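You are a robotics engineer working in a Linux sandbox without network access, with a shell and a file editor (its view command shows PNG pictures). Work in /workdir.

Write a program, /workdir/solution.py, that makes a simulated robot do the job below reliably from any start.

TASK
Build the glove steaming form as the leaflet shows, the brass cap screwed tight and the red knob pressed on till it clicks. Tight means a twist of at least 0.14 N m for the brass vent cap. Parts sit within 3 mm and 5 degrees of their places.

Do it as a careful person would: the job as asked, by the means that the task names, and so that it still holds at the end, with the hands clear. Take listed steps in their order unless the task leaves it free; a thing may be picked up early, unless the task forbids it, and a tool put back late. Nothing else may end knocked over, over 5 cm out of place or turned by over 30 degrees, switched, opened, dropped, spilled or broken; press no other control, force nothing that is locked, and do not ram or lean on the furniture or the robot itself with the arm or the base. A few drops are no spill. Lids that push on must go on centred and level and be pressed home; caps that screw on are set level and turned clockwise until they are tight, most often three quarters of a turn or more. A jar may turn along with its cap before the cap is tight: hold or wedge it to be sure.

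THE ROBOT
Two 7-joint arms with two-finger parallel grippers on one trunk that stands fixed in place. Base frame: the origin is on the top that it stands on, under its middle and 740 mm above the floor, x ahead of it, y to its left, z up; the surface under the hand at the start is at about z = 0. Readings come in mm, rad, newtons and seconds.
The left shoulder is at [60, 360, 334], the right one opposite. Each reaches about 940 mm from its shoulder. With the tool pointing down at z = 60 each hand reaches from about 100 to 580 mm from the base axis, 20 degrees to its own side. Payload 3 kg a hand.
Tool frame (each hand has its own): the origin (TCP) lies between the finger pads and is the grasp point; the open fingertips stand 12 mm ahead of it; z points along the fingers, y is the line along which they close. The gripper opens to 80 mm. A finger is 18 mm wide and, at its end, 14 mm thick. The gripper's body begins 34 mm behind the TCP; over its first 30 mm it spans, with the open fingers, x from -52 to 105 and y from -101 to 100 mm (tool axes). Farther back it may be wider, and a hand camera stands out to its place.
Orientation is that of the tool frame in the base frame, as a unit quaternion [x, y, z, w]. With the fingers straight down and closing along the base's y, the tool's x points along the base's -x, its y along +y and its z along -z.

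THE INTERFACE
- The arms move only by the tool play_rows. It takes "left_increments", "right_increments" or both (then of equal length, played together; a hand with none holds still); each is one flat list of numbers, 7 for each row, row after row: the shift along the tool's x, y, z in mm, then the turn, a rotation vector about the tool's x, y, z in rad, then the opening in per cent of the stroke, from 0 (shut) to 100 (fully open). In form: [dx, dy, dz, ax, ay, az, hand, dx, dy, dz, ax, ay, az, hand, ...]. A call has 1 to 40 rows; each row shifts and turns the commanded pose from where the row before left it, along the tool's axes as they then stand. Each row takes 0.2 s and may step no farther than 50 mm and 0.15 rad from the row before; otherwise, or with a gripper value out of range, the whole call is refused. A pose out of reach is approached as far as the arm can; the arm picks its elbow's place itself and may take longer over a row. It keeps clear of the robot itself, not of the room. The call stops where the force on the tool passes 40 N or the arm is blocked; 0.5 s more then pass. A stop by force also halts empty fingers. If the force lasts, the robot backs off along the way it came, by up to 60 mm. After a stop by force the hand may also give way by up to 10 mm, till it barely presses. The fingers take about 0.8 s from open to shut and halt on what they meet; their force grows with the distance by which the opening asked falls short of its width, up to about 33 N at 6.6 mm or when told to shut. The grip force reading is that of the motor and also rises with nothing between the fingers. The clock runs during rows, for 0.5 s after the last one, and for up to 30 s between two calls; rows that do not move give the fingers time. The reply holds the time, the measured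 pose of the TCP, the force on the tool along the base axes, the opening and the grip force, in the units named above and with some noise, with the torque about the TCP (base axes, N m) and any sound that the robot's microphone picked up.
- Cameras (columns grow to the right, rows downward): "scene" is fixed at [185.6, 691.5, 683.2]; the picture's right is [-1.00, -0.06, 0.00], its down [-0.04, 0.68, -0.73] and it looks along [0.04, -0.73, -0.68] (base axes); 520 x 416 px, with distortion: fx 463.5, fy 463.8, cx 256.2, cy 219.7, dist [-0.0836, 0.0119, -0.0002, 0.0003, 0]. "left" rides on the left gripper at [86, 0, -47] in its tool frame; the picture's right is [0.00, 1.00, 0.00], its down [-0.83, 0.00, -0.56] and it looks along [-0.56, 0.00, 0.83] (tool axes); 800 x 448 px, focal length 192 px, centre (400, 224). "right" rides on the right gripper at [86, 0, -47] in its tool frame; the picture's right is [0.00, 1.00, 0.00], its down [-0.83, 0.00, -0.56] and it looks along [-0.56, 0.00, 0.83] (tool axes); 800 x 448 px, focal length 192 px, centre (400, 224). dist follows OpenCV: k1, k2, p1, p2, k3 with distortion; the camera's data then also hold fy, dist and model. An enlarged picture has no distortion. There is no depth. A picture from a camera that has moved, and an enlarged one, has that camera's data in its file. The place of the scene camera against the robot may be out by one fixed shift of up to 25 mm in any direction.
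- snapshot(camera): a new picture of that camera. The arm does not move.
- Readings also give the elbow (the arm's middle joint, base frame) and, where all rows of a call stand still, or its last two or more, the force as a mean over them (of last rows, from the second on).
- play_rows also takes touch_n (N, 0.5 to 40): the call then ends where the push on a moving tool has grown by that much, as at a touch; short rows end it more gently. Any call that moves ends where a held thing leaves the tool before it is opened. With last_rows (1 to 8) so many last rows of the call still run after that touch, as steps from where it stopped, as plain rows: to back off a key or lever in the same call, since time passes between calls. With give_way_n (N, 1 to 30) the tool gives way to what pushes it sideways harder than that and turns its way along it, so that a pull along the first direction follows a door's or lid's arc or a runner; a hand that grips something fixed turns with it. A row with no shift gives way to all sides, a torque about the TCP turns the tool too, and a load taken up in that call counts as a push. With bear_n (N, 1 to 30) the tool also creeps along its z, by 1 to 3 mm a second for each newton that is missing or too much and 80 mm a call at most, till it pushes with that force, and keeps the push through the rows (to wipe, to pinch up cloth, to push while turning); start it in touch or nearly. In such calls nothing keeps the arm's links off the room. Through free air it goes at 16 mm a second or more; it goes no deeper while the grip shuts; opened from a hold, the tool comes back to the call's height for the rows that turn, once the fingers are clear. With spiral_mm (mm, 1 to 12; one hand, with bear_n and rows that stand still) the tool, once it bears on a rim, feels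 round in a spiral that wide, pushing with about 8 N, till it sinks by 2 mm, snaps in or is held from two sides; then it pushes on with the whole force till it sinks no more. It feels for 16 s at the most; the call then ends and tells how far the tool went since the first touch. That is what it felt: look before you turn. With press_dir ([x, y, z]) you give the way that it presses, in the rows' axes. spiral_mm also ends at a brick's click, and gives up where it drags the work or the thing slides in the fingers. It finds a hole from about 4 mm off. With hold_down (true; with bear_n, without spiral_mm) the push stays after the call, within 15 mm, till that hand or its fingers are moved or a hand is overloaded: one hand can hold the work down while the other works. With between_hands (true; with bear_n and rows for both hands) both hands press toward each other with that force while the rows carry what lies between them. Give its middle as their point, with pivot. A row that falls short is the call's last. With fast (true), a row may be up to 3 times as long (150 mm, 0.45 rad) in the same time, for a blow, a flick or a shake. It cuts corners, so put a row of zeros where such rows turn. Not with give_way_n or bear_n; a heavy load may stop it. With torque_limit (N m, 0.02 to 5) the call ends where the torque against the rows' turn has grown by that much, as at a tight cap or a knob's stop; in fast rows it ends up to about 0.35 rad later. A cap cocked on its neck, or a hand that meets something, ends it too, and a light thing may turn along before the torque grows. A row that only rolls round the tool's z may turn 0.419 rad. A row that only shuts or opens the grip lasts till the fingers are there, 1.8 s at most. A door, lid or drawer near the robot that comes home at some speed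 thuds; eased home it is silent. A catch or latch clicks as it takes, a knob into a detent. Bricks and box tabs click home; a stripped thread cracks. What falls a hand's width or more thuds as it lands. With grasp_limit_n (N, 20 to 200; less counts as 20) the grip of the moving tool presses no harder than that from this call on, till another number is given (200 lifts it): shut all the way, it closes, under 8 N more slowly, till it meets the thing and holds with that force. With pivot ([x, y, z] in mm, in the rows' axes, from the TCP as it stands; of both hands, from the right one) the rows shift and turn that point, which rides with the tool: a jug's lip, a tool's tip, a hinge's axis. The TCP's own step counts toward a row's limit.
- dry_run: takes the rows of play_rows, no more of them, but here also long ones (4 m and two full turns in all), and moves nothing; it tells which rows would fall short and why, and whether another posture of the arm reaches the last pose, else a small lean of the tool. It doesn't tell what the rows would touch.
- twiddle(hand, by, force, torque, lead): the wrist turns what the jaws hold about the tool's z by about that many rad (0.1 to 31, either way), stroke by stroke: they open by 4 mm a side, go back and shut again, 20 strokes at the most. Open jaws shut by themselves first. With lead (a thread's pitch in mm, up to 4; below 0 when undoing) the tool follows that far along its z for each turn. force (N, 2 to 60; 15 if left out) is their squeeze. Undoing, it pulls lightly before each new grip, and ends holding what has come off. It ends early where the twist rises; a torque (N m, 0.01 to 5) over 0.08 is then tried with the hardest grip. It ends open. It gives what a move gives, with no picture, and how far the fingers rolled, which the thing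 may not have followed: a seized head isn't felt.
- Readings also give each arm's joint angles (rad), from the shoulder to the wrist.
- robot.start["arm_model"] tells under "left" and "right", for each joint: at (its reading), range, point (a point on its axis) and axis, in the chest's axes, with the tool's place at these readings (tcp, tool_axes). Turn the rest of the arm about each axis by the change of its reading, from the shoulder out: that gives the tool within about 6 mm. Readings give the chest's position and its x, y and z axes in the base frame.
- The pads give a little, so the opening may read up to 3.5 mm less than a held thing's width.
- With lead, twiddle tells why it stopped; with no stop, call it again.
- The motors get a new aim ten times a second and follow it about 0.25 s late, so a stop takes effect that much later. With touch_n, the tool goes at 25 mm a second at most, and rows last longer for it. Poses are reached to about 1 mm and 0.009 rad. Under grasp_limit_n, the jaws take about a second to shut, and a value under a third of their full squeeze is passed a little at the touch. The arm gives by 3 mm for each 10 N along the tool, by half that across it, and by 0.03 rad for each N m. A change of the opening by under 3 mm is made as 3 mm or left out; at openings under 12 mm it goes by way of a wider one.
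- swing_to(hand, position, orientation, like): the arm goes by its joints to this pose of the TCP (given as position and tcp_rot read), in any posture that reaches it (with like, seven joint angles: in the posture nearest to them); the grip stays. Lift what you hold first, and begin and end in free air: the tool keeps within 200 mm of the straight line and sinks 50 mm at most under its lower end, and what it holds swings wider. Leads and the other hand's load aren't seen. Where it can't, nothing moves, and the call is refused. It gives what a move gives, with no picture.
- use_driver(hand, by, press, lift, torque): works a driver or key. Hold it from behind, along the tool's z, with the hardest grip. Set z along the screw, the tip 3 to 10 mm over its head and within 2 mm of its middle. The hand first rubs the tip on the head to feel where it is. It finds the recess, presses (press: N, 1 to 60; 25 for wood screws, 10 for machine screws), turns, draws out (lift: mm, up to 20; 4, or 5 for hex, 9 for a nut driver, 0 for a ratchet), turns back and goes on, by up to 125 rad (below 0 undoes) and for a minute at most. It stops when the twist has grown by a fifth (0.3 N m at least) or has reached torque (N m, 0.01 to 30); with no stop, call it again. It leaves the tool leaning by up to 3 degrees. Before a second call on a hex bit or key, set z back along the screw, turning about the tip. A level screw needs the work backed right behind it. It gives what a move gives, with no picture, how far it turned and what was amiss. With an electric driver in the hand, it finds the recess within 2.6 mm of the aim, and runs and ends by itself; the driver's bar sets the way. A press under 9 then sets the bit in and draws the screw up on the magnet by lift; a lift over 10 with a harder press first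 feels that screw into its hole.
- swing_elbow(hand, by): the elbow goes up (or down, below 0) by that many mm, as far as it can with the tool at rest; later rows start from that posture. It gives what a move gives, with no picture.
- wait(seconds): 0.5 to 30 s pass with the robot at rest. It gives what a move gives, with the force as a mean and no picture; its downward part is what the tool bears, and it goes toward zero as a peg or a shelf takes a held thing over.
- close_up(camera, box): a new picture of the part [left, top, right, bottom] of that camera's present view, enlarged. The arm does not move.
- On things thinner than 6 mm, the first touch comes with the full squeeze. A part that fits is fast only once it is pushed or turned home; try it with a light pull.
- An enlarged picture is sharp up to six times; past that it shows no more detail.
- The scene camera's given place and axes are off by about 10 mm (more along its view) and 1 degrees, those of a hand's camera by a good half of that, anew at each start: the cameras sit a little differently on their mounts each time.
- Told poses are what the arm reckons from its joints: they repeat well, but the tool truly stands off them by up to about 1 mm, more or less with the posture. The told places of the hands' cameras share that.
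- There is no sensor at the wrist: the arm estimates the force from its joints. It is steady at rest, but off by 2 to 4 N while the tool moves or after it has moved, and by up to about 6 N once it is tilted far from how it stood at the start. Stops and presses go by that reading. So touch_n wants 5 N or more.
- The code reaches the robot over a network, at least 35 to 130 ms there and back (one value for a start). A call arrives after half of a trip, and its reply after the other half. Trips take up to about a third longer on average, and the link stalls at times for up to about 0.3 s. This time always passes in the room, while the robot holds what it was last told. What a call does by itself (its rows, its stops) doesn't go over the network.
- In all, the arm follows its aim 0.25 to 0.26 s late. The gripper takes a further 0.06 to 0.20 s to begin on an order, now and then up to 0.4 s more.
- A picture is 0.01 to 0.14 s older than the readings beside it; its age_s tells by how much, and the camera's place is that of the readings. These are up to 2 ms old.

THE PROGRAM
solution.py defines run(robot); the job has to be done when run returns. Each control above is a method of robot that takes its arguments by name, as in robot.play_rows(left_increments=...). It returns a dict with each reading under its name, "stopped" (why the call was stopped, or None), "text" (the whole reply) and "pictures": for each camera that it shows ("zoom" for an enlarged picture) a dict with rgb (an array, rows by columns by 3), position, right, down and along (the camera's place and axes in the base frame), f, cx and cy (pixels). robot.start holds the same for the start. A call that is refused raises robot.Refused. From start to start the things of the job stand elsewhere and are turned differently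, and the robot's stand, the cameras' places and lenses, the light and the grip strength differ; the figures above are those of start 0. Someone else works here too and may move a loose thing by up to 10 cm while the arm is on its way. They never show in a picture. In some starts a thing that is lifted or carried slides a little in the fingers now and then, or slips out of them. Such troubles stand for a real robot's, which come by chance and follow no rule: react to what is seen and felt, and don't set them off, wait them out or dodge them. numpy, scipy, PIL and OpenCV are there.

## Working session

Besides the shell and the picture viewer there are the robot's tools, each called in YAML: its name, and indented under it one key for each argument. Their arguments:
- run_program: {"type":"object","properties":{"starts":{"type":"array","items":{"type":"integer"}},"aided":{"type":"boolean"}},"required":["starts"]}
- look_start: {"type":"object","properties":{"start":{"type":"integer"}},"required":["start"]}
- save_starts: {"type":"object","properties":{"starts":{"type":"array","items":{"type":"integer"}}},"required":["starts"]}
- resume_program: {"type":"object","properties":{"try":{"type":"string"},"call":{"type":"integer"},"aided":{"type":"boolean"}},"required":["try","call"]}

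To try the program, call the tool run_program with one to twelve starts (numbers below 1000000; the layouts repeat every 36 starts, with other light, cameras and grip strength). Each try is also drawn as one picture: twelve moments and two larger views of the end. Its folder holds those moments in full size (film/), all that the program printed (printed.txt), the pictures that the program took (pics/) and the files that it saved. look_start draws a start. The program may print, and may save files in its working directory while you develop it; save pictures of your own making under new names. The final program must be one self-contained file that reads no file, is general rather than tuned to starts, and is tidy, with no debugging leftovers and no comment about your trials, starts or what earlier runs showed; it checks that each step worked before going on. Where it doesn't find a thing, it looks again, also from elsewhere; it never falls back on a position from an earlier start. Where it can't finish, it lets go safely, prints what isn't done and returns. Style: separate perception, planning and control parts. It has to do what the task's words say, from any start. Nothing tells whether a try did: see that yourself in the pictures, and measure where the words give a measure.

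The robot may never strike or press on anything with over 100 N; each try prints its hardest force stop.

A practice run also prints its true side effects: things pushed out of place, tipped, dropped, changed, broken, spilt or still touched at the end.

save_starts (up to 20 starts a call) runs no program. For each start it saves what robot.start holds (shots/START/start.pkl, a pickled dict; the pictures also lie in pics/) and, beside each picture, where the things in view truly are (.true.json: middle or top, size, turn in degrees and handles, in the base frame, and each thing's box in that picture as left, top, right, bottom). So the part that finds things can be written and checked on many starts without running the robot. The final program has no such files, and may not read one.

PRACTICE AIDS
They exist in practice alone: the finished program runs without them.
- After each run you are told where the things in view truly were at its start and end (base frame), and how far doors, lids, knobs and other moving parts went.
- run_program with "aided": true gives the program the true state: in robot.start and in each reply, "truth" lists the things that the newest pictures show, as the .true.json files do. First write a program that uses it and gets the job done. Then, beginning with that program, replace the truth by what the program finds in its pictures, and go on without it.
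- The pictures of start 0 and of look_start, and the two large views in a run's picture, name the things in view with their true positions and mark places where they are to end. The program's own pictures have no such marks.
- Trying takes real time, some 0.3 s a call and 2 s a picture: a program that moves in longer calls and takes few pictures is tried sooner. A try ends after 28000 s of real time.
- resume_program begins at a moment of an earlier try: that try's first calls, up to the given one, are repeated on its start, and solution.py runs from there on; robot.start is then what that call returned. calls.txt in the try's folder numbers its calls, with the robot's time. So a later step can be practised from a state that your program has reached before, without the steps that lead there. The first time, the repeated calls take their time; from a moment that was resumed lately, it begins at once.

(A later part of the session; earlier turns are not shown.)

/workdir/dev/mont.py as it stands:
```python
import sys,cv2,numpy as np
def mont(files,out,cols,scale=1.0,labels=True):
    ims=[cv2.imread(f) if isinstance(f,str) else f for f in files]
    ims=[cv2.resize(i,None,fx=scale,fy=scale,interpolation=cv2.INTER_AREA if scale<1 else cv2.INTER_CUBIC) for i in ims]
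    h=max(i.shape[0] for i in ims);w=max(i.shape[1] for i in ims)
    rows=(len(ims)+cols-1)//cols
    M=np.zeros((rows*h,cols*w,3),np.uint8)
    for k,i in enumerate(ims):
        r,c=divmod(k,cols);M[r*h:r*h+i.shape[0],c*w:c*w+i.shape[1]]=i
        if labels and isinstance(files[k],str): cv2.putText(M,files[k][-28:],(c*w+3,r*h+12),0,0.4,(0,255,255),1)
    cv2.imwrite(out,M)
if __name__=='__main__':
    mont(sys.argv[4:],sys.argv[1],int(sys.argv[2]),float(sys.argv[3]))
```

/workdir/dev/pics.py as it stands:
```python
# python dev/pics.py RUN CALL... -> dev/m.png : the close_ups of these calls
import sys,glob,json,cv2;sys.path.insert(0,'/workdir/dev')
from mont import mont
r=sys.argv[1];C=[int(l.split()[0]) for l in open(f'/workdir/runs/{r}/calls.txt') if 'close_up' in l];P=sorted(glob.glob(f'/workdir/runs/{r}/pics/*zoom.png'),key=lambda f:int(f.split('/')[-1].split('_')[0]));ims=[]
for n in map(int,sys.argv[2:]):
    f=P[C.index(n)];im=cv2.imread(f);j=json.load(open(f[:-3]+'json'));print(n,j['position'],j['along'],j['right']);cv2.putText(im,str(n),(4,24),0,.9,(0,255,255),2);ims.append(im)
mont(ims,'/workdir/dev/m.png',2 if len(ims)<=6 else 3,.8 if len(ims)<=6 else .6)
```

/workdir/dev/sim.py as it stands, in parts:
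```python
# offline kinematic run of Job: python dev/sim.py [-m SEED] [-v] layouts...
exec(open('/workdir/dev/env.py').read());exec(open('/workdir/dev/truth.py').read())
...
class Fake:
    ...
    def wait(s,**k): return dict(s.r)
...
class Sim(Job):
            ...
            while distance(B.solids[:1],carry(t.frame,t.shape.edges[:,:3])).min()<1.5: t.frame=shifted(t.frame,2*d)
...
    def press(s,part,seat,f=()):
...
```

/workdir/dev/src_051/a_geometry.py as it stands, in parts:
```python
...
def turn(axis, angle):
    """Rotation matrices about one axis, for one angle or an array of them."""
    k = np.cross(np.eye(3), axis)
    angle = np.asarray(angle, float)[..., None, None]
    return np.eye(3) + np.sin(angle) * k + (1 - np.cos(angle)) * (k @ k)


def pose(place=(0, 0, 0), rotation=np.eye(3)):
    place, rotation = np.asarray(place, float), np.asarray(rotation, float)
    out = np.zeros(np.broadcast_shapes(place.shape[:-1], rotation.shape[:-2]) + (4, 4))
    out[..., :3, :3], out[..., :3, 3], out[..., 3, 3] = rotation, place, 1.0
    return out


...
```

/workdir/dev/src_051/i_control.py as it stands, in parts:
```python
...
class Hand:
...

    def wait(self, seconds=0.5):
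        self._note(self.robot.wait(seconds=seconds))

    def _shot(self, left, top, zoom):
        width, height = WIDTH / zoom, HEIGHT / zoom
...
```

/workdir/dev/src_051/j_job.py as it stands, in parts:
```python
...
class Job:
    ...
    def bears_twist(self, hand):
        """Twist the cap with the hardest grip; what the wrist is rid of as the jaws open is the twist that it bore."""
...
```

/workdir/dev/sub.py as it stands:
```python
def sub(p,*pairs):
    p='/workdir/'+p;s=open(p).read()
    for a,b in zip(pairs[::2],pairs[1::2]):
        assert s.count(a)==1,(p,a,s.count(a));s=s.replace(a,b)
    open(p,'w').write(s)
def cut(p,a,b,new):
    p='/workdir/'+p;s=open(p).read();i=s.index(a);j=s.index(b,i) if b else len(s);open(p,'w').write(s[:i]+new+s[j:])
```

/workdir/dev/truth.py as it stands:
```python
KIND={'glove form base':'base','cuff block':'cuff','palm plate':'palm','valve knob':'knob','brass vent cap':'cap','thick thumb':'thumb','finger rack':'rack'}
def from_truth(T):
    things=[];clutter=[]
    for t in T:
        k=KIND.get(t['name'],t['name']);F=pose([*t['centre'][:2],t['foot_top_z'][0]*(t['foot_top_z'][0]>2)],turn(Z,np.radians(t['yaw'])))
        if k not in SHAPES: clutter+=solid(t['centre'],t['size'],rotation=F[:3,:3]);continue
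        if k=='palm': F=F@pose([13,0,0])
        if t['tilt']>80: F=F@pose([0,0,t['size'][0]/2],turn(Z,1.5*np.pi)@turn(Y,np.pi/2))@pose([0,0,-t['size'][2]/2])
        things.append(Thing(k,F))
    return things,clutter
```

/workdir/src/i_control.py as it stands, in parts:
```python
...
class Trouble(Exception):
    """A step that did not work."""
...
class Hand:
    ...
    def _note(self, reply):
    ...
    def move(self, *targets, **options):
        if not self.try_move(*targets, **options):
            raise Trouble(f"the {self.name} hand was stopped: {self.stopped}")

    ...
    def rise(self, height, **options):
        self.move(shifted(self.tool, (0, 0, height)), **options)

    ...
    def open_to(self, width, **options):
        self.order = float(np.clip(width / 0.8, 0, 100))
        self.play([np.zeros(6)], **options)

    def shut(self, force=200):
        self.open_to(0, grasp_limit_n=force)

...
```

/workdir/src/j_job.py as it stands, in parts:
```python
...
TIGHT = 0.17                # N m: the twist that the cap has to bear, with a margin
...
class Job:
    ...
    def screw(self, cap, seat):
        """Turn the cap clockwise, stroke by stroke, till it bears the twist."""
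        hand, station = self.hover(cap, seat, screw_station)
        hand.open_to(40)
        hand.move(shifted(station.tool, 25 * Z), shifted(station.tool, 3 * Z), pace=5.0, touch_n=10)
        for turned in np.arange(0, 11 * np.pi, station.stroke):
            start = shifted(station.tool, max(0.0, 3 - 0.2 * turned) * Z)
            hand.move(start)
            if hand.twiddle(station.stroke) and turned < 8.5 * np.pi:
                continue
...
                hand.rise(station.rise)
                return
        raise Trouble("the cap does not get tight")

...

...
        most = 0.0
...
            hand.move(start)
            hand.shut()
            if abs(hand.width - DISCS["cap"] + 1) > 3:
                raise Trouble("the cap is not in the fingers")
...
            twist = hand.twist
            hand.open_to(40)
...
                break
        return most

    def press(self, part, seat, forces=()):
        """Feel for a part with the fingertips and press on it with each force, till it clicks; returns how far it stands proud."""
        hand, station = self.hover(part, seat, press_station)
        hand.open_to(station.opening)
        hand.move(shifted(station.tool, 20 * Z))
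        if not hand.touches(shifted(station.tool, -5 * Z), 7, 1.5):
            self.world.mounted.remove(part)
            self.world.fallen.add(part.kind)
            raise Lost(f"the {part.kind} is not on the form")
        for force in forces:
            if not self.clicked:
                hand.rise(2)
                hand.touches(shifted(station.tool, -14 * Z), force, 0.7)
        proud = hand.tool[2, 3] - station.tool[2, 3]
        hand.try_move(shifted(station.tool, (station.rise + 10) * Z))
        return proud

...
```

```bash
cd /workdir; python - <<'E'
import sys;sys.path.insert(0,'dev')
from sub import sub,cut
cut('src/j_job.py','''            hand.move(start)
            if self.bears_twist(hand):''','''    def press(self''','''            if self.borne_twist(hand, start) >= TIGHT:
                hand.rise(station.rise)
                return
        raise Trouble("the cap does not get tight")

    def borne_twist(self, hand, start):
        """The most twist that the cap bears from the hardest grip: what the wrist is rid of as the jaws open.

        How well the pads hold depends on where they end on the cap's rim, so several turns are tried."""
        most = 0.0
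        for angle in (0.12, 0.19, 0.26, 0.33):
            hand.move(start)
            hand.shut()
            if abs(hand.width - DISCS["cap"] + 1) > 3:
                raise Trouble("the cap is not in the fingers")
            hand.move(hand.tool @ pose(rotation=turn(Z, angle)), spin=0.03)
            twist = hand.twist
            hand.open_to(40)
            most = max(most, twist - hand.twist)
            if most > 1.3 * TIGHT:
                break
        return most

''')
sub('src/i_control.py','''    def wait(self, seconds=0.5):
        self._note(self.robot.wait(seconds=seconds))

''','')
sub('dev/sim.py','def bears_twist(s,h): return True','def borne_twist(s,h,st): return 1')
E
grep -n "\.wait(" src/*.py; grep -l -i "crack" runs/*/log.txt | head -3; grep -n close_up runs/051_start192/calls.txt | awk -F: '$1>60 && $1<170{printf "%s ",$1}'; python dev/pics.py 051_start192 67 77 80 81 88 97 98 106 143
```

```text
61 62 63 64 67 77 80 81 88 97 98 106 114 115 116 117 119 120 121 122 125 126 127 128 130 131 132 133 140 150 152 153 160 169 67 [225.5, -197.7, 170.5] [-0.162, 0.0949, -0.9822] [0.4968, 0.8679, 0.002]
77 [226.2, -197.4, 170.9] [-0.1609, 0.094, -0.9825] [0.5007, 0.8656, 0.0009]
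80 [182.5, 175.1, 188.3] [-0.1648, 0.0715, -0.9838] [0.3751, 0.927, 0.0045]
81 [182.7, 175.1, 188.3] [-0.165, 0.0717, -0.9837] [0.3748, 0.9271, 0.0047]
88 [183.9, 175.5, 158.5] [-0.1725, 0.0702, -0.9825] [0.3841, 0.9232, -0.0016]
97 [182.8, 174.9, 188.7] [-0.1698, 0.0706, -0.983] [0.3788, 0.9255, 0.0011]
98 [182.8, 174.9, 188.8] [-0.1698, 0.0706, -0.983] [0.3788, 0.9255, 0.0011]
106 [196.2, 80.3, 150.1] [0.0738, 0.5585, -0.8263] [-0.992, 0.1263, -0.0033]Traceback (most recent call last):
  File "/workdir/dev/pics.py", line 6, in <module>
    f=P[C.index(n)];im=cv2.imread(f);j=json.load(open(f[:-3]+'json'));print(n,j['position'],j['along'],j['right']);cv2.putText(im,str(n),(4,24),0,.9,(0,255,255),2);ims.append(im)
        ~~~~~~~^^^
ValueError: 143 is not in list
```

View /workdir/dev/m.png

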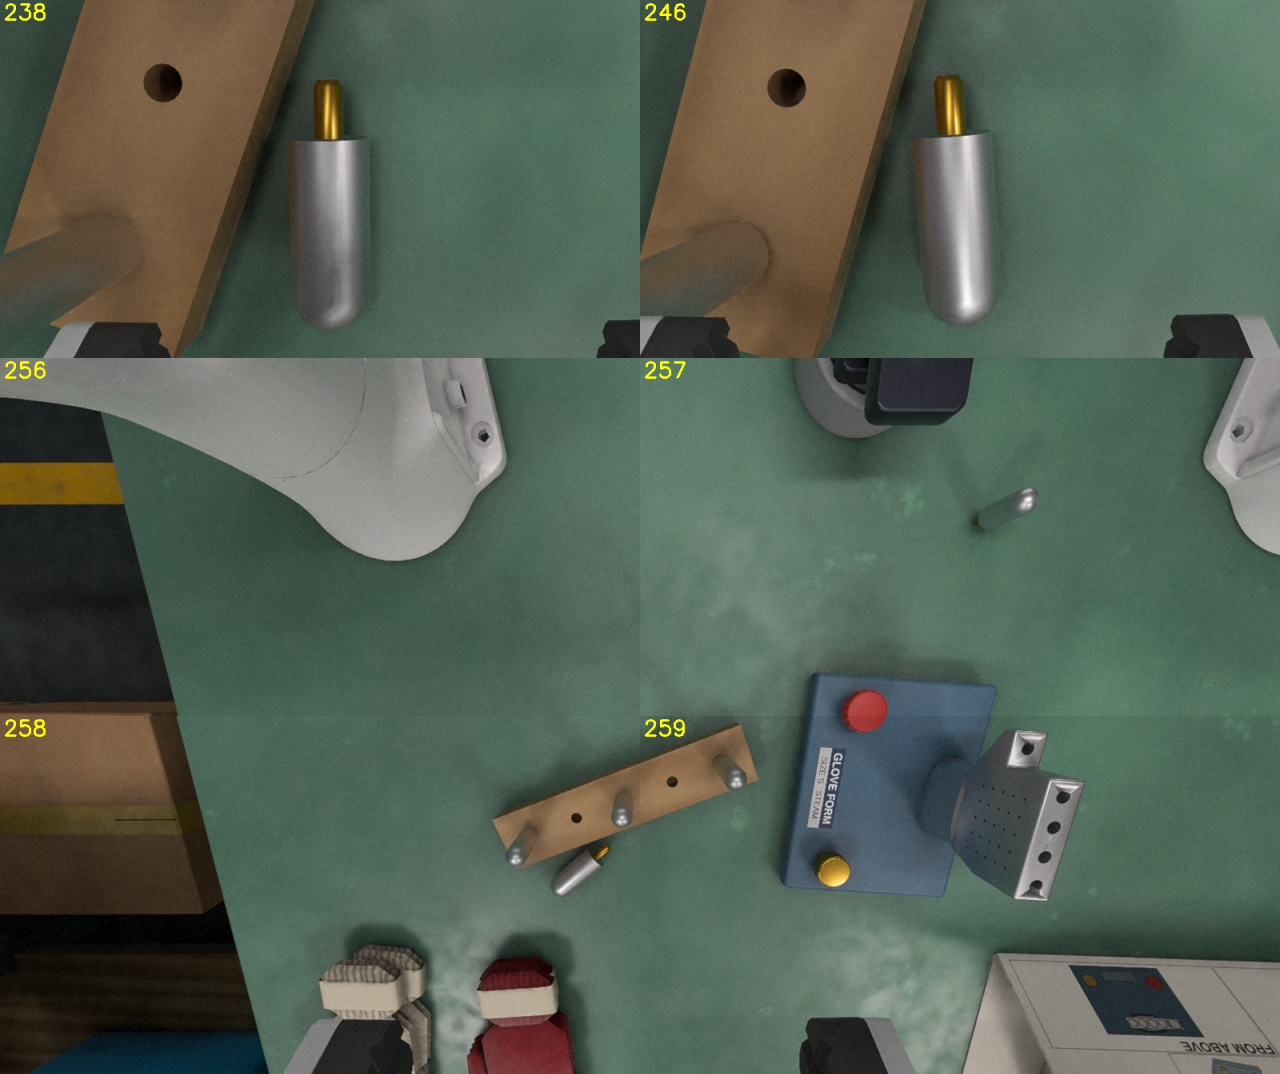

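```bash
cd /workdir; ls; wc -l src/*.py; cat dev/stub.py; diff -r src dev/src_051 | head -200
```

```text
dev
pics
runs
shots
solution.py
src
start0
    93 src/a_geometry.py
   123 src/b_shapes.py
   199 src/c_parts.py
   329 src/d_vision.py
   320 src/e_world.py
   109 src/f_kinematics.py
   238 src/g_room.py
   537 src/h_grasps.py
   189 src/i_control.py
   438 src/j_job.py
  2575 total
USE_TRUTH=True
exec(open('/workdir/dev/env.py').read());exec(open('/workdir/dev/truth.py').read());exec(compile(open('/workdir/dev/hooks.py').read(),'hooks','exec'))
diff -r src/i_control.py dev/src_051/i_control.py
161a162,164
>     def wait(self, seconds=0.5):
>         self._note(self.robot.wait(seconds=seconds))
> 
diff -r src/j_job.py dev/src_051/j_job.py
49,53d48
<     def spread(self, hand, joints):
<         """Open the jaws out of the camera's view, as far as there is room for that here and at another posture."""
<         room, tools = self.planner.room(hand.name), np.array([hand.tool, hand.arm.forward(joints)])
<         hand.open_to(max(range(80, 0, -10), key=lambda opening: min(*room.jaw_gap(tools, opening), 8)))
< 
132c127
<         self.spread(hand, hand.joints)
---
>         hand.open_to(80)
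149c144
<         self.spread(hand, plan.pick.joints)
---
>         hand.open_to(80)
267c262
<         self.spread(hand, station.joints)
---
>         hand.open_to(80)
286c281,282
<             if self.borne_twist(hand, start) >= TIGHT:
---
>             hand.move(start)
>             if self.bears_twist(hand):
291,307c287,296
<     def borne_twist(self, hand, start):
<         """The most twist that the cap bears from the hardest grip: what the wrist is rid of as the jaws open.
< 
<         How well the pads hold depends on where they end on the cap's rim, so several turns are tried."""
<         most = 0.0
<         for angle in (0.12, 0.19, 0.26, 0.33):
<             hand.move(start)
<             hand.shut()
<             if abs(hand.width - DISCS["cap"] + 1) > 3:
<                 raise Trouble("the cap is not in the fingers")
<             hand.move(hand.tool @ pose(rotation=turn(Z, angle)), spin=0.03)
<             twist = hand.twist
<             hand.open_to(40)
<             most = max(most, twist - hand.twist)
<             if most > 1.3 * TIGHT:
<                 break
<         return most
---
>     def bears_twist(self, hand):
>         """Twist the cap with the hardest grip; what the wrist is rid of as the jaws open is the twist that it bore."""
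>         hand.shut()
>         if abs(hand.width - DISCS["cap"] + 1) > 3:
>             raise Trouble("the cap is not in the fingers")
>         hand.move(hand.tool @ pose(rotation=turn(Z, 0.15)), spin=0.03)
>         hand.wait()
>         twist = hand.twist
>         hand.open_to(40)
>         return twist - hand.twist >= TIGHT
```

```bash
cd /workdir; export OMP_NUM_THREADS=1 OPENBLAS_NUM_THREADS=1; cat src/j_job.py; cat src/i_control.py
```

```text
# =============================================================================
# Control: the job
# =============================================================================

TIGHT = 0.17                # N m: the twist that the cap has to bear, with a margin
VIEWS = ({"left": ((230, 270), (300, 0)), "right": ((300, -240), (220, -500))},
         {"left": ((330, 140), (200, -90)), "right": ((220, -170), (370, -420))})


class Job:
    """Builds the form step by step, one hand at a time."""

    def __init__(self, robot):
        self.hands = {name: Hand(robot, name) for name in HANDS}
        self.world, self.done, self.surveys, self.lost = World(), 0, 0, True
        self.planner = Planner(self.world, {name: hand.arm for name, hand in self.hands.items()})
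        self.active = self.hands[HANDS[0]]

    # ---- getting about

    def other(self, hand):
        return self.hands[HANDS[hand.name == HANDS[0]]]

    def swing(self, hand, joints):
        """Go to a posture by a clear way, which is planned anew if the arm leaves it; False if there is none."""
        if np.abs(hand.joints - joints).max() < 0.02:
            return True
        other = self.other(hand)
        room = Room(hand.arm, self.world.solids() + arm_solids(other.arm, other.joints))
        for _ in range(3):
            way = room.route(hand.joints, joints, hand.width, hand.load)
            if way is None or all(hand.swing(stop) for stop in way) or apart(hand.tool, hand.arm.forward(joints)) < 10:
                return way is not None
        return False

    def park(self, hand):
        joints = self.planner.parks[hand.name]
        return np.abs(hand.joints - joints).max() < 0.2 or self.swing(hand, joints)

    def travel(self, hand, joints):
        other = self.other(hand)
        parked = self.park(other) or self.park(hand) and self.park(other)
        self.active, self.planner.favourite = hand, hand.name
        if not (parked and self.swing(hand, joints)):
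            raise Trouble(f"there is no clear way for the {hand.name} arm")

    def spread(self, hand, joints):
        """Open the jaws out of the camera's view, as far as there is room for that here and at another posture."""
        room, tools = self.planner.room(hand.name), np.array([hand.tool, hand.arm.forward(joints)])
        hand.open_to(max(range(80, 0, -10), key=lambda opening: min(*room.jaw_gap(tools, opening), 8)))

    # ---- looking

    def prepare(self):
        """Lift the hands over the leaflet and find their cameras' true places."""
        for hand in self.hands.values():
            hand.order = 100.0
            hand.rise(max(0.0, 400 - hand.tool[2, 3]))
        for hand in self.hands.values():
            for _ in range(4):
                if hand.calibrate():
                    break
                hand.move(hand.tool @ pose(rotation=turn(Z, 0.4 * hand.arm.side)))
            else:
                raise Trouble(f"the {hand.name} camera does not show its fingers")

    def survey(self):
        """Look over the whole table, from other places than the last time."""
        views, places = {}, VIEWS[self.surveys % len(VIEWS)]
        self.surveys += 1
        for hand in (self.active, self.other(self.active)):
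            hand.own_view.frame = hand.own_view.tool @ hand.mount
            views[hand] = [hand.own_view]
            for x, y in places[hand.name]:
                self.travel(hand, self.planner.viewpoint(hand.name, x, y))
                views[hand].append(hand.overview())
        wanted = [kind for kind, _, _ in STEPS[len(self.world.mounted):]]
        for hand in self.hands.values():
            if hand.part:
                wanted.remove(hand.part.kind)
        missing = self.world.update(list(views.values()), wanted)
        if missing:
            raise Lost(f"the {missing[0]} was not found")
        for hand in views:
            hand.mount = hand.own_view.mount
        self.lost = False

    def see(self, hand, thing):
        """Look closely at a thing on the table."""
        if thing is self.world.base:
            return self.see_form(hand, (0, POST_ROW, PALM_FOOT))
        picture = hand.look(carry(thing.frame, thing.shape.edges[:, :3]), 16, hand.jaws)
        twins = TWINS.get(thing.kind, []) if thing.kind in self.world.fallen else []
        found, *flipped = (find_on_table(Thing(thing.kind, thing.frame @ twin, CLOSE_SHAPES[thing.kind]), picture, self.world.solids(thing))
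                           for twin in [np.eye(4)] + twins)
        found = max([found] + [other for other in flipped if other.merit > found.merit + 8], key=lambda each: each.merit)
        if found.share < CLEAR * (1 if thing.upright else 0.8):
            self.world.doubt(thing)
            raise Lost(f"the {thing.kind} is not where it was")
        thing.frame = found.frame

    def see_form(self, hand, seat):
        """Look closely at the form around one place on it, or at all of it if little shows there."""
        world, shape = self.world, self.world.form(self.done)
        unsure = [each for part in world.mounted[self.done:] for rise in (0, 10) for each in placed(pose(rise * Z), part.solids)]
        hiding = hand.holding + unsure + world.solids(world.base, *world.mounted)
        for span in (40, 110):
            picture = hand.look(carry(world.base.frame, seat + grid((-span, span), (-span, span), (0, 30))), 14, hand.jaws)
            found = find_on_table(world.base, picture, hiding, shape)
            if found.share > 0.8 * CLEAR and found.count > 35:
                return world.move(world.base, found.frame)
        if len(visible_edges(shape, world.base.frame, picture, hiding)[0]) > 60:
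            raise Lost("the base is not where it was")

    def see_held(self, hand):
        """Check that the hand still holds its part, and find out how."""
        part = hand.part
        if not hand.has_part:
            raise Lost(f"the {part.kind} is not in the fingers")
        picture = hand.look(carry(hand.held, part.shape.edges[:, :3]), 12)
        found = find_in_hand(part, hand.held, picture, hand.width, hand.jaws + self.world.solids())
        if found.share > 0.8 * CLEAR:
            hand.grip = hand.grip.at(inverse(found.frame) @ picture.tool)

    def see_seated(self, part, seat):
        """How far a part on the form stands proud of its place; infinite if that does not show from here."""
        hand = self.active
        if np.linalg.norm(hand.tool[:3, 3] - part.middle) > 170:
            return np.inf
        self.spread(hand, hand.joints)
        self.see_form(hand, seat)
        picture = hand.look(carry(part.frame, part.shape.edges[:, :3]), 16)
        found = find_seated(part, picture, hand.jaws + self.world.solids(part))
        step = found.frame[:3, 3] - part.frame[:3, 3]
        return step[2] if found.share > CLEAR and np.linalg.norm(step[:2]) < 2.5 else np.inf

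    # ---- handling a part

    def let_go(self, hand):
        hand.open_to(min(hand.grip.width + 12, hand.grip.opening))
        hand.part = hand.grip = None

    def grasp(self, plan):
        """Shut the fingers on or behind a thing; False if it stands otherwise than planned for."""
        hand, thing, grip, planned = self.hands[plan.hand], plan.thing, plan.grip, plan.thing.frame
        self.planner.tried.append((hand.name, grip))
        self.spread(hand, plan.pick.joints)
        self.travel(hand, plan.pick.joints)
        self.see(hand, thing)
        if apart(planned, thing.frame) > 2.5:
            self.planner.tried.pop()
            return False
        tool = thing.frame @ inverse(planned) @ plan.pick.tool
        hand.check_reach(shifted(tool, HOVER * Z), tool)
        hand.open_to(grip.opening)
        hand.move(shifted(tool, (HOVER - 5) * Z))
        if not hand.ease(tool):
            self.world.fallen.add(thing.kind)
            raise Lost(f"something is in the way to the {thing.kind}")
        hand.shut()
        for _ in range(2 * (grip.start is not grip.tool)):
            hand.open_to(grip.width + 6)
            hand.shut()
        if not -4.5 < hand.width - grip.width < 3:
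            self.world.fallen.add(thing.kind)
            raise Lost(f"the {thing.kind} did not come between the fingers")
        hand.grip = grip.at(grip.tool @ inverse(tool) @ hand.tool)
        return True

    def lift(self, hand, part):
        self.world.loose.remove(part)
        hand.part, hand.tries = part, 0
        hand.clicked = self.other(hand).clicked = False
        hand.rise(HOVER, pace=15.0)

    def slide(self, hand, thing, way):
        """Drag, tip or shove a thing along its way; the next survey tells where it came to rest."""
        start, self.lost = hand.tool, True
        self.world.fallen.add(thing.kind)
        tools = thing.frame @ way @ hand.grip.tool
        if thing.kind == "palm" and hand.grip.width:        # its wedge does not stay in the jaws for long
            free = hand.sweep(*tools)
        else:
            free = hand.try_move(*tools, pace=2.0, spin=0.03, touch_n=38 if thing is self.world.base else 15)
        self.world.move(thing, hand.held)
        if hand.grip.width == 0:
            hand.move(shifted(hand.tool, 5 * unit(start[:3, 3] - hand.tool[:3, 3])), pace=3.0)
        self.let_go(hand)
        hand.rise(HOVER)
        if not free:
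            raise Lost(f"the {thing.kind} did not go the whole way")

    def lower(self, hand, frame, travel):
        """Lower the held part toward a pose till it touches; returns how far above that it stopped."""
        grip, above = hand.grip, shifted(frame, (travel + 4) * Z)
        hand.move(shifted(above @ grip.tool, 22 * Z))
        free = hand.ease(above @ grip.tool, 4.0)
        self.see_held(hand)
        if apart(grip.tool, hand.grip.tool) > 3 or travel and not free:
            hand.tries += not free
            hand.rise(20)
            raise Trouble(f"the {hand.part.kind} does not sit in the fingers as it did")
        tool = frame @ hand.grip.tool
        if free:
            hand.settle(shifted(tool, (travel + 3) * Z))
            if not hand.touches(shifted(tool, (travel - 4) * Z), 8, 1.0) and travel:
                hand.touches(shifted(tool, -4 * Z), 8, 2.0)
        if not hand.has_part:
            raise Lost(f"the {hand.part.kind} left the fingers")
        return hand.held[2, 3] - frame[2, 3]

    def set_aside(self, hand, goal=None):
        """Put the held part down on the table."""
        self.see_held(hand)
        part = hand.part
        station = self.planner.put_down(hand.name, part, hand.grip, hand.joints, goal)
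        if station.cost == np.inf:
            raise Trouble(f"there is no place to put the {part.kind} down")
        self.travel(hand, station.joints)
        self.see_held(hand)
        self.lower(hand, station.part, 0.0)
        part.frame = station.rest
        self.let_go(hand)
        self.world.loose.append(part)
        hand.rise(station.rise + 15)

    def mount(self, hand, seat, travel):
        """Bring the held part onto its post or into its socket; put it down if this grip will not do."""
        self.see_held(hand)
        part, grip, base = hand.part, hand.grip, self.world.base.frame
        station = place_station(self.planner.room(hand.name), part, grip, self.planner.goal(seat, travel), hand.joints)
        hand.tries += 1
        if station.cost == np.inf or hand.tries > 4:
            return self.set_aside(hand)
        self.travel(hand, station.joints)
        self.see_held(hand)
        self.see_form(hand, seat)
        if max(apart(grip.tool, hand.grip.tool), apart(base, self.world.base.frame)) > 3:
            return
        frame = self.world.base.frame @ inverse(base) @ station.part
        hand.check_reach(frame @ hand.grip.tool)
        proud = self.lower(hand, frame, travel)
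        if proud > travel - 2.5:
            hand.bear(10, spiral_mm=3)
            proud = hand.held[2, 3] - frame[2, 3]
        if not hand.has_part or not -3.3 < proud < travel - 2.5:
            self.world.fallen.add(part.kind)
            raise Trouble(f"the {part.kind} did not go on")
        if proud > 1.5 and part.kind not in DISCS:
            hand.touches(shifted(frame @ hand.grip.tool, -8 * Z), 22, 2.0)
        self.let_go(hand)
        part.frame = self.world.base.frame @ pose(seat)
        self.world.mounted.append(part)
        hand.move(shifted(frame @ grip.tool, station.rise * Z))

    # ---- making a part fast

    def hover(self, part, seat, find):
        """Bring a hand over a part on the form, to the station that find gives for its room."""
        choices = [(find(self.planner.room(name, part), part, hand.joints), hand) for name, hand in self.hands.items()]
        station, hand = min(choices, key=lambda choice: choice[0].cost + (choice[1] is not self.active))
        if station.cost == np.inf:
            raise Trouble(f"no hand can get at the {part.kind} on the form")
        before = self.world.base.frame
        self.spread(hand, station.joints)
        self.travel(hand, station.joints)
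        self.see_form(hand, seat)
        if apart(before, self.world.base.frame) > 3:
            raise Trouble("the base has moved")
        station.tool = self.world.base.frame @ inverse(before) @ station.tool
        hand.check_reach(shifted(station.tool, 25 * Z), station.tool)
        return hand, station

    def screw(self, cap, seat):
        """Turn the cap clockwise, stroke by stroke, till it bears the twist."""
        hand, station = self.hover(cap, seat, screw_station)
        hand.open_to(40)
        hand.move(shifted(station.tool, 25 * Z), shifted(station.tool, 3 * Z), pace=5.0, touch_n=10)
        for turned in np.arange(0, 11 * np.pi, station.stroke):
            start = shifted(station.tool, max(0.0, 3 - 0.2 * turned) * Z)
            hand.move(start)
            if hand.twiddle(station.stroke) and turned < 8.5 * np.pi:
                continue
            if self.borne_twist(hand, start) >= TIGHT:
                hand.rise(station.rise)
                return
        raise Trouble("the cap does not get tight")

    def borne_twist(self, hand, start):
        """The most twist that the cap bears from the hardest grip: what the wrist is rid of as the jaws open.

        How well the pads hold depends on where they end on the cap's rim, so several turns are tried."""
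        most = 0.0
        for angle in (0.12, 0.19, 0.26, 0.33):
            hand.move(start)
            hand.shut()
            if abs(hand.width - DISCS["cap"] + 1) > 3:
                raise Trouble("the cap is not in the fingers")
            hand.move(hand.tool @ pose(rotation=turn(Z, angle)), spin=0.03)
            twist = hand.twist
            hand.open_to(40)
            most = max(most, twist - hand.twist)
            if most > 1.3 * TIGHT:
                break
        return most

    def press(self, part, seat, forces=()):
        """Feel for a part with the fingertips and press on it with each force, till it clicks; returns how far it stands proud."""
        hand, station = self.hover(part, seat, press_station)
        hand.open_to(station.opening)
        hand.move(shifted(station.tool, 20 * Z))
        if not hand.touches(shifted(station.tool, -5 * Z), 7, 1.5):
            self.world.mounted.remove(part)
            self.world.fallen.add(part.kind)
            raise Lost(f"the {part.kind} is not on the form")
        for force in forces:
            if not self.clicked:
                hand.rise(2)
                hand.touches(shifted(station.tool, -14 * Z), force, 0.7)
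        proud = hand.tool[2, 3] - station.tool[2, 3]
        hand.try_move(shifted(station.tool, (station.rise + 10) * Z))
        return proud

    @property
    def clicked(self):
        """Whether a click was heard since the last part was taken up."""
        return any(hand.clicked for hand in self.hands.values())

    def fasten(self, part, seat):
        """Screw or press a part home as it needs, and check by sight, touch or sound that it is."""
        if part.kind == "knob":
            home = self.press(part, seat, (31, 35)) < (3 if self.clicked else 1)
        elif part.kind == "cap":
            if self.see_seated(part, seat) == np.inf:
                self.press(part, seat)
            self.screw(part, seat)
            home = self.see_seated(part, seat) < 2 or self.press(part, seat) < 2
        else:
            home = self.see_seated(part, seat) < 2 or self.press(part, seat, [31]) < 2
        if not home:
            raise Trouble(f"the {part.kind} is not home")

    # ---- the steps

    def fetch(self, part, seat, travel):
        """Take up a part, or first move it or something else so that it can be taken."""
        plan = self.planner.plan(part, seat, travel)
        if not plan.hand:
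            raise Lost(f"no hand can get at the {part.kind}")
        if not self.grasp(plan):
            return
        if plan.goal.way is not None:
            self.planner.slid.append(plan.goal.frame)
            self.slide(self.active, plan.thing, plan.goal.way)
        else:
            self.lift(self.active, plan.thing)
            if plan.goal.final:
                return
            self.set_aside(self.active, plan.goal)
        self.planner.tried.pop()

    def advance(self):
        """Do the next piece of the present step."""
        kind, seat, travel = STEPS[self.done]
        world, hand = self.world, next((hand for hand in self.hands.values() if hand.part), None)
        part = next((thing for thing in world.loose if thing.kind == kind), None)
        if self.lost:
            self.survey()
        elif len(world.mounted) > self.done:
            self.fasten(world.mounted[-1], seat)
            self.done += 1
            self.planner.tried.clear()
        elif hand and hand.part.kind == kind:
            self.mount(hand, seat, travel)
        elif hand:
            self.set_aside(hand)
        elif part:
            self.fetch(part, seat, travel)
        else:
            world.fallen.add(kind)
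            raise Lost(f"no {kind} was found")

    def back_off(self):
        """After a trouble: note what has left the fingers, and take the active hand straight up, out of the work."""
        for hand in self.hands.values():
            if hand.part and not hand.has_part:
                self.world.fallen.add(hand.part.kind)
                self.let_go(hand)
                self.lost = True
        hand = self.active
        if not hand.part and hand.width > 5 and hand.order == 0:
            hand.open_to(hand.width + 10)
        for _ in range(8):
            if self.planner.room(hand.name).swing_gap(hand.joints[None], hand.width, hand.load)[0] > 15 and hand.tool[2, 3] > 70:
                break
            hand.try_move(shifted(hand.tool, 25 * Z), pace=10.0)

    def build(self):
        self.prepare()
        for step in range(len(STEPS)):
            troubles = 0
            for _ in range(60):
                try:
                    self.advance()
                except Trouble as trouble:
                    troubles += 1
                    if troubles > 20:
                        raise
                    print(f"Trying again: {trouble}.")
                    self.lost = self.lost or isinstance(trouble, Lost) or troubles % 3 == 0
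                    self.back_off()
                if self.done > step:
                    break
            else:
                raise Trouble(f"the {STEPS[step][0]} does not get to its place")

    def finish(self):
        """Put down whatever is still held, and take the hands out of the way."""
        for hand in (self.active, self.other(self.active)):
            try:
                if hand.part:
                    self.set_aside(hand)
                self.park(hand)
            except Trouble as trouble:
                print(f"The {hand.name} hand is not clear: {trouble}.")


def run(robot):
    job = Job(robot)
    try:
        job.build()
        print("The form is built.")
    except (Trouble, robot.Refused) as trouble:
        print(f"Stopped: {trouble}. Not done: {', '.join(kind for kind, _, _ in STEPS[job.done:])}.")
        job.back_off()
    job.finish()


# =============================================================================
# Control: one arm
# =============================================================================

DETAIL = 4.5                # pixels for each mm, at most, in a close look


class Trouble(Exception):
    """A step that did not work."""


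class Lost(Trouble):
    """A thing that is not where it was last seen."""


class Hand:
    """The readings, moves and camera of one arm."""

    def __init__(self, robot, name):
        self.robot, self.name, self.mount = robot, name, MOUNT
        self.arm = Kinematics(robot.start, name)
        self.part = self.grip = None                    # what the hand holds, and how
        self.tries = 0                                  # how often it has tried to mount the part with this grip
        self.own_view = None                            # the camera's picture of the open fingers
        self.clicked = False                            # whether a click was heard during one of its moves
        self._note(robot.start)
        self.order = min(100.0, self.width / 0.8)       # the opening last asked for, in per cent

    def _note(self, reply):
        self.tool = pose(reply[self.name + "_position"], Rotation.from_quat(reply[self.name + "_tcp_rot"]).as_matrix())
        self.joints = np.array(reply[self.name + "_joint angles"])
        self.width = reply[self.name + "_grip_width"]
        self.twist = reply[self.name + "_torque"][2]
        self.stopped = reply.get("stopped") or ""
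        self.clicked = self.clicked or any(sound in str(reply.get("heard")) for sound in ("snap", "click"))
        if "blocked" in self.stopped:
            self.arm.refused.append(self.tool)
        return not self.stopped

    @property
    def held(self):
        """The pose of the part in the hand."""
        return self.tool @ inverse(self.grip.tool)

    @property
    def has_part(self):
        """Whether the opening still fits the part that was taken."""
        return -4.5 < self.width - self.grip.width < 3

    @property
    def load(self):
        return load_spheres(self.part.shape, inverse(self.grip.tool)) if self.part else NO_LOAD

    @property
    def jaws(self):
        return placed(self.tool, jaw_solids(self.width))

    @property
    def holding(self):
        """The solids of the part in the hand."""
        return placed(self.held, self.part.shape.solids) if self.part else []

    def _flat(self, steps):
        return {self.name + "_increments": [float(value) for step in steps for value in (*step, self.order)]}

    def play(self, steps, **options):
        """Play rows; False if they were stopped."""
        return all(self._note(self.robot.play_rows(**self._flat(steps[first:first + 40]), **options))
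                   for first in range(0, len(steps), 40))

    def _steps(self, targets, pace, spin=0.12):
        steps, here = [], self.tool
        for target in targets:
            whole = difference(here, target)
            count = int(max(np.linalg.norm(whole[:3]) / pace, np.linalg.norm(whole[3:5]) / 0.08, abs(whole[5]) / spin)) + 1
            for there in between(here, target, np.arange(1, count + 1) / count):
                steps.append(difference(here, there))
                here = there
        return steps

    def try_move(self, *targets, pace=25.0, spin=0.12, **options):
        """Go along straight lines through the tool poses, by so many mm a row; False if the move was stopped."""
        return self.play(self._steps(targets, pace, spin), **options)

    def move(self, *targets, **options):
        if not self.try_move(*targets, **options):
            raise Trouble(f"the {self.name} hand was stopped: {self.stopped}")

    def sweep(self, *targets):
        """Pass briskly through the tool poses, one in each row; False if the move was stopped."""
        return self.play([difference(here, there) for here, there in zip((self.tool, *targets), targets)], fast=True)

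    def touches(self, target, force, pace):
        """Go toward a tool pose, feeling the way; True if something stopped the hand with that force."""
        free = self.try_move(target, pace=pace, touch_n=force)
        if "blocked" in self.stopped:
            raise Trouble(f"the {self.name} arm is blocked")
        return not free

    def shun(self, target):
        self.arm.refused.append(target)
        raise Trouble(f"the {self.name} arm does not get to where it is wanted")

    def check_reach(self, *targets):
        if "every row is in reach" not in self.robot.dry_run(**self._flat(self._steps(targets, 20.0)))["text"]:
            self.shun(targets[-1])

    def settle(self, target):
        """Go to a tool pose as exactly as the arm can."""
        for _ in range(3):
            self.move(target, pace=15.0)
            error = np.linalg.norm(difference(self.tool, target) * (1, 1, 1, 50, 50, 50))
            if error < 0.4:
                break
        if error > 3:
            self.shun(target)

    def ease(self, target, pace=5.0):
        """Go down to a tool pose, feeling for anything in the way; False if something is."""
        if self.touches(shifted(target, Z), 10, pace):
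            return False
        self.settle(target)
        return True

    def rise(self, height, **options):
        self.move(shifted(self.tool, (0, 0, height)), **options)

    def twiddle(self, angle):
        """One clockwise stroke on a cap; False if it met the twist of a tight one."""
        free = self._note(self.robot.twiddle(hand=self.name, by=float(angle), force=15, torque=0.2, lead=1.5))
        self.order = self.width / 0.8
        return free

    def bear(self, force, **options):
        """Press straight down with a force."""
        return self.play([np.zeros(6)] * 8, bear_n=force, press_dir=(-self.tool[2, :3]).tolist(), **options)

    def open_to(self, width, **options):
        self.order = float(np.clip(width / 0.8, 0, 100))
        self.play([np.zeros(6)], **options)

    def shut(self, force=200):
        self.open_to(0, grasp_limit_n=force)

    def swing(self, joints, halvings=2):
        """Go to a posture; False if the arm took another one.

        Where the robot refuses the swing, go half way first, and the last piece by rows."""
        tool = self.arm.forward(joints)
        try:
            if not self._note(self.robot.swing_to(hand=self.name, position=tool[:3, 3].tolist(), like=joints.tolist(),
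                                                  orientation=Rotation.from_matrix(tool[:3, :3]).as_quat().tolist())):
                raise Trouble(f"the {self.name} arm was stopped: {self.stopped}")
        except self.robot.Refused:
            if halvings:
                return self.swing((self.joints + joints) / 2, halvings - 1) and self.swing(joints, halvings - 1)
            self.move(*self.arm.forward(np.linspace(self.joints, joints, 5)[1:]))
        return np.abs(self.joints - joints).max() < 0.4

    def _shot(self, left, top, zoom):
        width, height = WIDTH / zoom, HEIGHT / zoom
        left, top = float(np.clip(left, 0, WIDTH - width)), float(np.clip(top, 0, HEIGHT - height))
        return self.robot.close_up(camera=self.name, box=[left, top, left + width, top + height])["pictures"]["zoom"]

    def overview(self):
        """Four enlarged pictures of what lies beyond the fingers, joined into one."""
        zoom = 3.5
        shots = [[self._shot(WIDTH / 2 + column * WIDTH / zoom, 52 + row * HEIGHT / zoom, zoom) for column in (-1, 0)]
                 for row in (0, 1)]
        rgb = join(*(join(left["rgb"], right["rgb"], 1) for left, right in shots), 0)
        return Picture({**shots[0][0], "rgb": rgb}, self.tool[:3, 3], self.mount, self.jaws + self.holding)

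    def look(self, points, border, near=()):
        """An enlarged picture of these points, with at least so many mm around them."""
        local = carry(inverse(self.tool @ self.mount), np.atleast_2d(points))
        depth = np.maximum(local[:, 2:], 30.0)
        pixels, around = local[:, :2] / depth * FOCAL + (WIDTH / 2, HEIGHT / 2), border * FOCAL / depth
        low, high = np.maximum((pixels - around).min(0), 0), np.minimum((pixels + around).max(0), (WIDTH, HEIGHT))
        zoom = np.clip(min(*(WIDTH, HEIGHT) / np.maximum(high - low, 1), DETAIL * depth.mean() / FOCAL), 1.0, 6.0)
        return Picture(self._shot(*(low + high - np.array((WIDTH, HEIGHT)) / zoom) / 2, zoom), self.tool[:3, 3], self.mount, near)

    def calibrate(self):
        """Find the camera's true place on the tool; False if the fingers did not show clearly."""
        self.own_view = Picture(self._shot(210, 235, 2.1), self.tool[:3, 3], MOUNT)
        found = find_mount(self.own_view, self.width)
        self.mount = inverse(found.frame) @ self.own_view.frame
        return found.share > 0.75
```

```bash
cd /workdir; export OMP_NUM_THREADS=1 OPENBLAS_NUM_THREADS=1; python dev/pics.py 051_start192 67 77 80 81 88 97 98 106 140; timeout 400 python dev/sim.py 35 12 17 2>&1 | tail -20
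```

```text
67 [225.5, -197.7, 170.5] [-0.162, 0.0949, -0.9822] [0.4968, 0.8679, 0.002]
77 [226.2, -197.4, 170.9] [-0.1609, 0.094, -0.9825] [0.5007, 0.8656, 0.0009]
80 [182.5, 175.1, 188.3] [-0.1648, 0.0715, -0.9838] [0.3751, 0.927, 0.0045]
81 [182.7, 175.1, 188.3] [-0.165, 0.0717, -0.9837] [0.3748, 0.9271, 0.0047]
88 [183.9, 175.5, 158.5] [-0.1725, 0.0702, -0.9825] [0.3841, 0.9232, -0.0016]
97 [182.8, 174.9, 188.7] [-0.1698, 0.0706, -0.983] [0.3788, 0.9255, 0.0011]
98 [182.8, 174.9, 188.8] [-0.1698, 0.0706, -0.983] [0.3788, 0.9255, 0.0011]
106 [196.2, 80.3, 150.1] [0.0738, 0.5585, -0.8263] [-0.992, 0.1263, -0.0033]
140 [171.3, 127.7, 100.6] [-0.3717, 0.6543, -0.6586] [-0.8687, -0.4953, -0.0017]
35 ok 38s med>r-52:5 thu>r-75*:7 
12 ok 12s  
17 ok 51s cuf>l45:3 bas>l0:7 
```

View /workdir/dev/m.png

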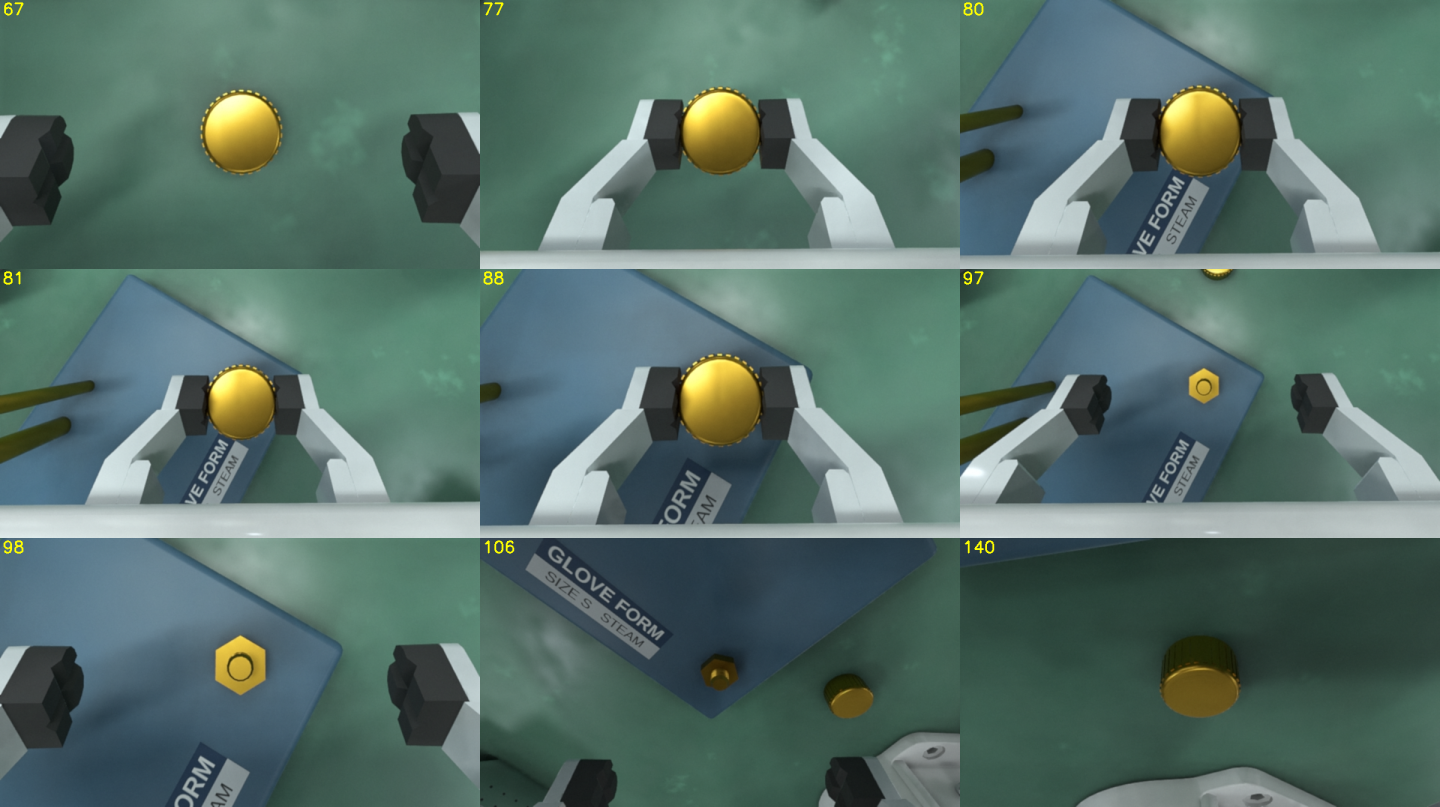

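```bash
cd /workdir; d=runs/051_start192; ls $d; cat $d/printed.txt; sed -n 60,112p $d/calls.txt | cut -c1-200
```

```text
calls.txt
film
film.png
pics
printed.txt
solution.py
Trying again: the right hand was stopped: stopped in row 5 (right hand): the held thing left the tool; the commanded pose is now the measured one.
Trying again: the cap is not on the form.
Trying again: the thumb is not where it was.
Trying again: something is in the way to the thumb.
The form is built.
60 75.9 s swing_to
61 76.0 s close_up
62 76.1 s close_up
63 76.1 s close_up
64 76.2 s close_up
65 97.7 s play_rows
66 100.3 s swing_to
67 100.3 s close_up
68 100.5 s dry_run
69 101.7 s play_rows
70 102.4 s play_rows
71 105.2 s play_rows
72 105.9 s play_rows
73 106.8 s play_rows
74 107.5 s play_rows
75 108.7 s play_rows
76 110.1 s play_rows
77 110.1 s close_up
78 112.9 s swing_to
79 115.2 s swing_to
80 115.2 s close_up
81 115.4 s close_up
82 115.5 s dry_run
83 116.3 s play_rows
84 118.0 s play_rows
85 118.8 s play_rows
86 119.5 s play_rows
87 120.3 s play_rows
88 120.3 s close_up
89 121.2 s play_rows
90 121.9 s play_rows
91 122.7 s play_rows
92 124.7 s play_rows
93 125.8 s play_rows
94 126.8 s play_rows
95 127.7 s play_rows
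96 128.9 s play_rows
97 129.0 s close_up
98 129.1 s close_up
99 130.4 s play_rows
100 132.2 s swing_to
101 134.7 s swing_to
102 137.0 s swing_to
103 139.7 s swing_to
104 141.4 s swing_to
105 143.2 s swing_to
106 143.2 s close_up
107 143.3 s dry_run
108 144.7 s play_rows
109 145.4 s play_rows
110 149.5 s play_rows
111 150.7 s play_rows
112 152.3 s swing_to
```

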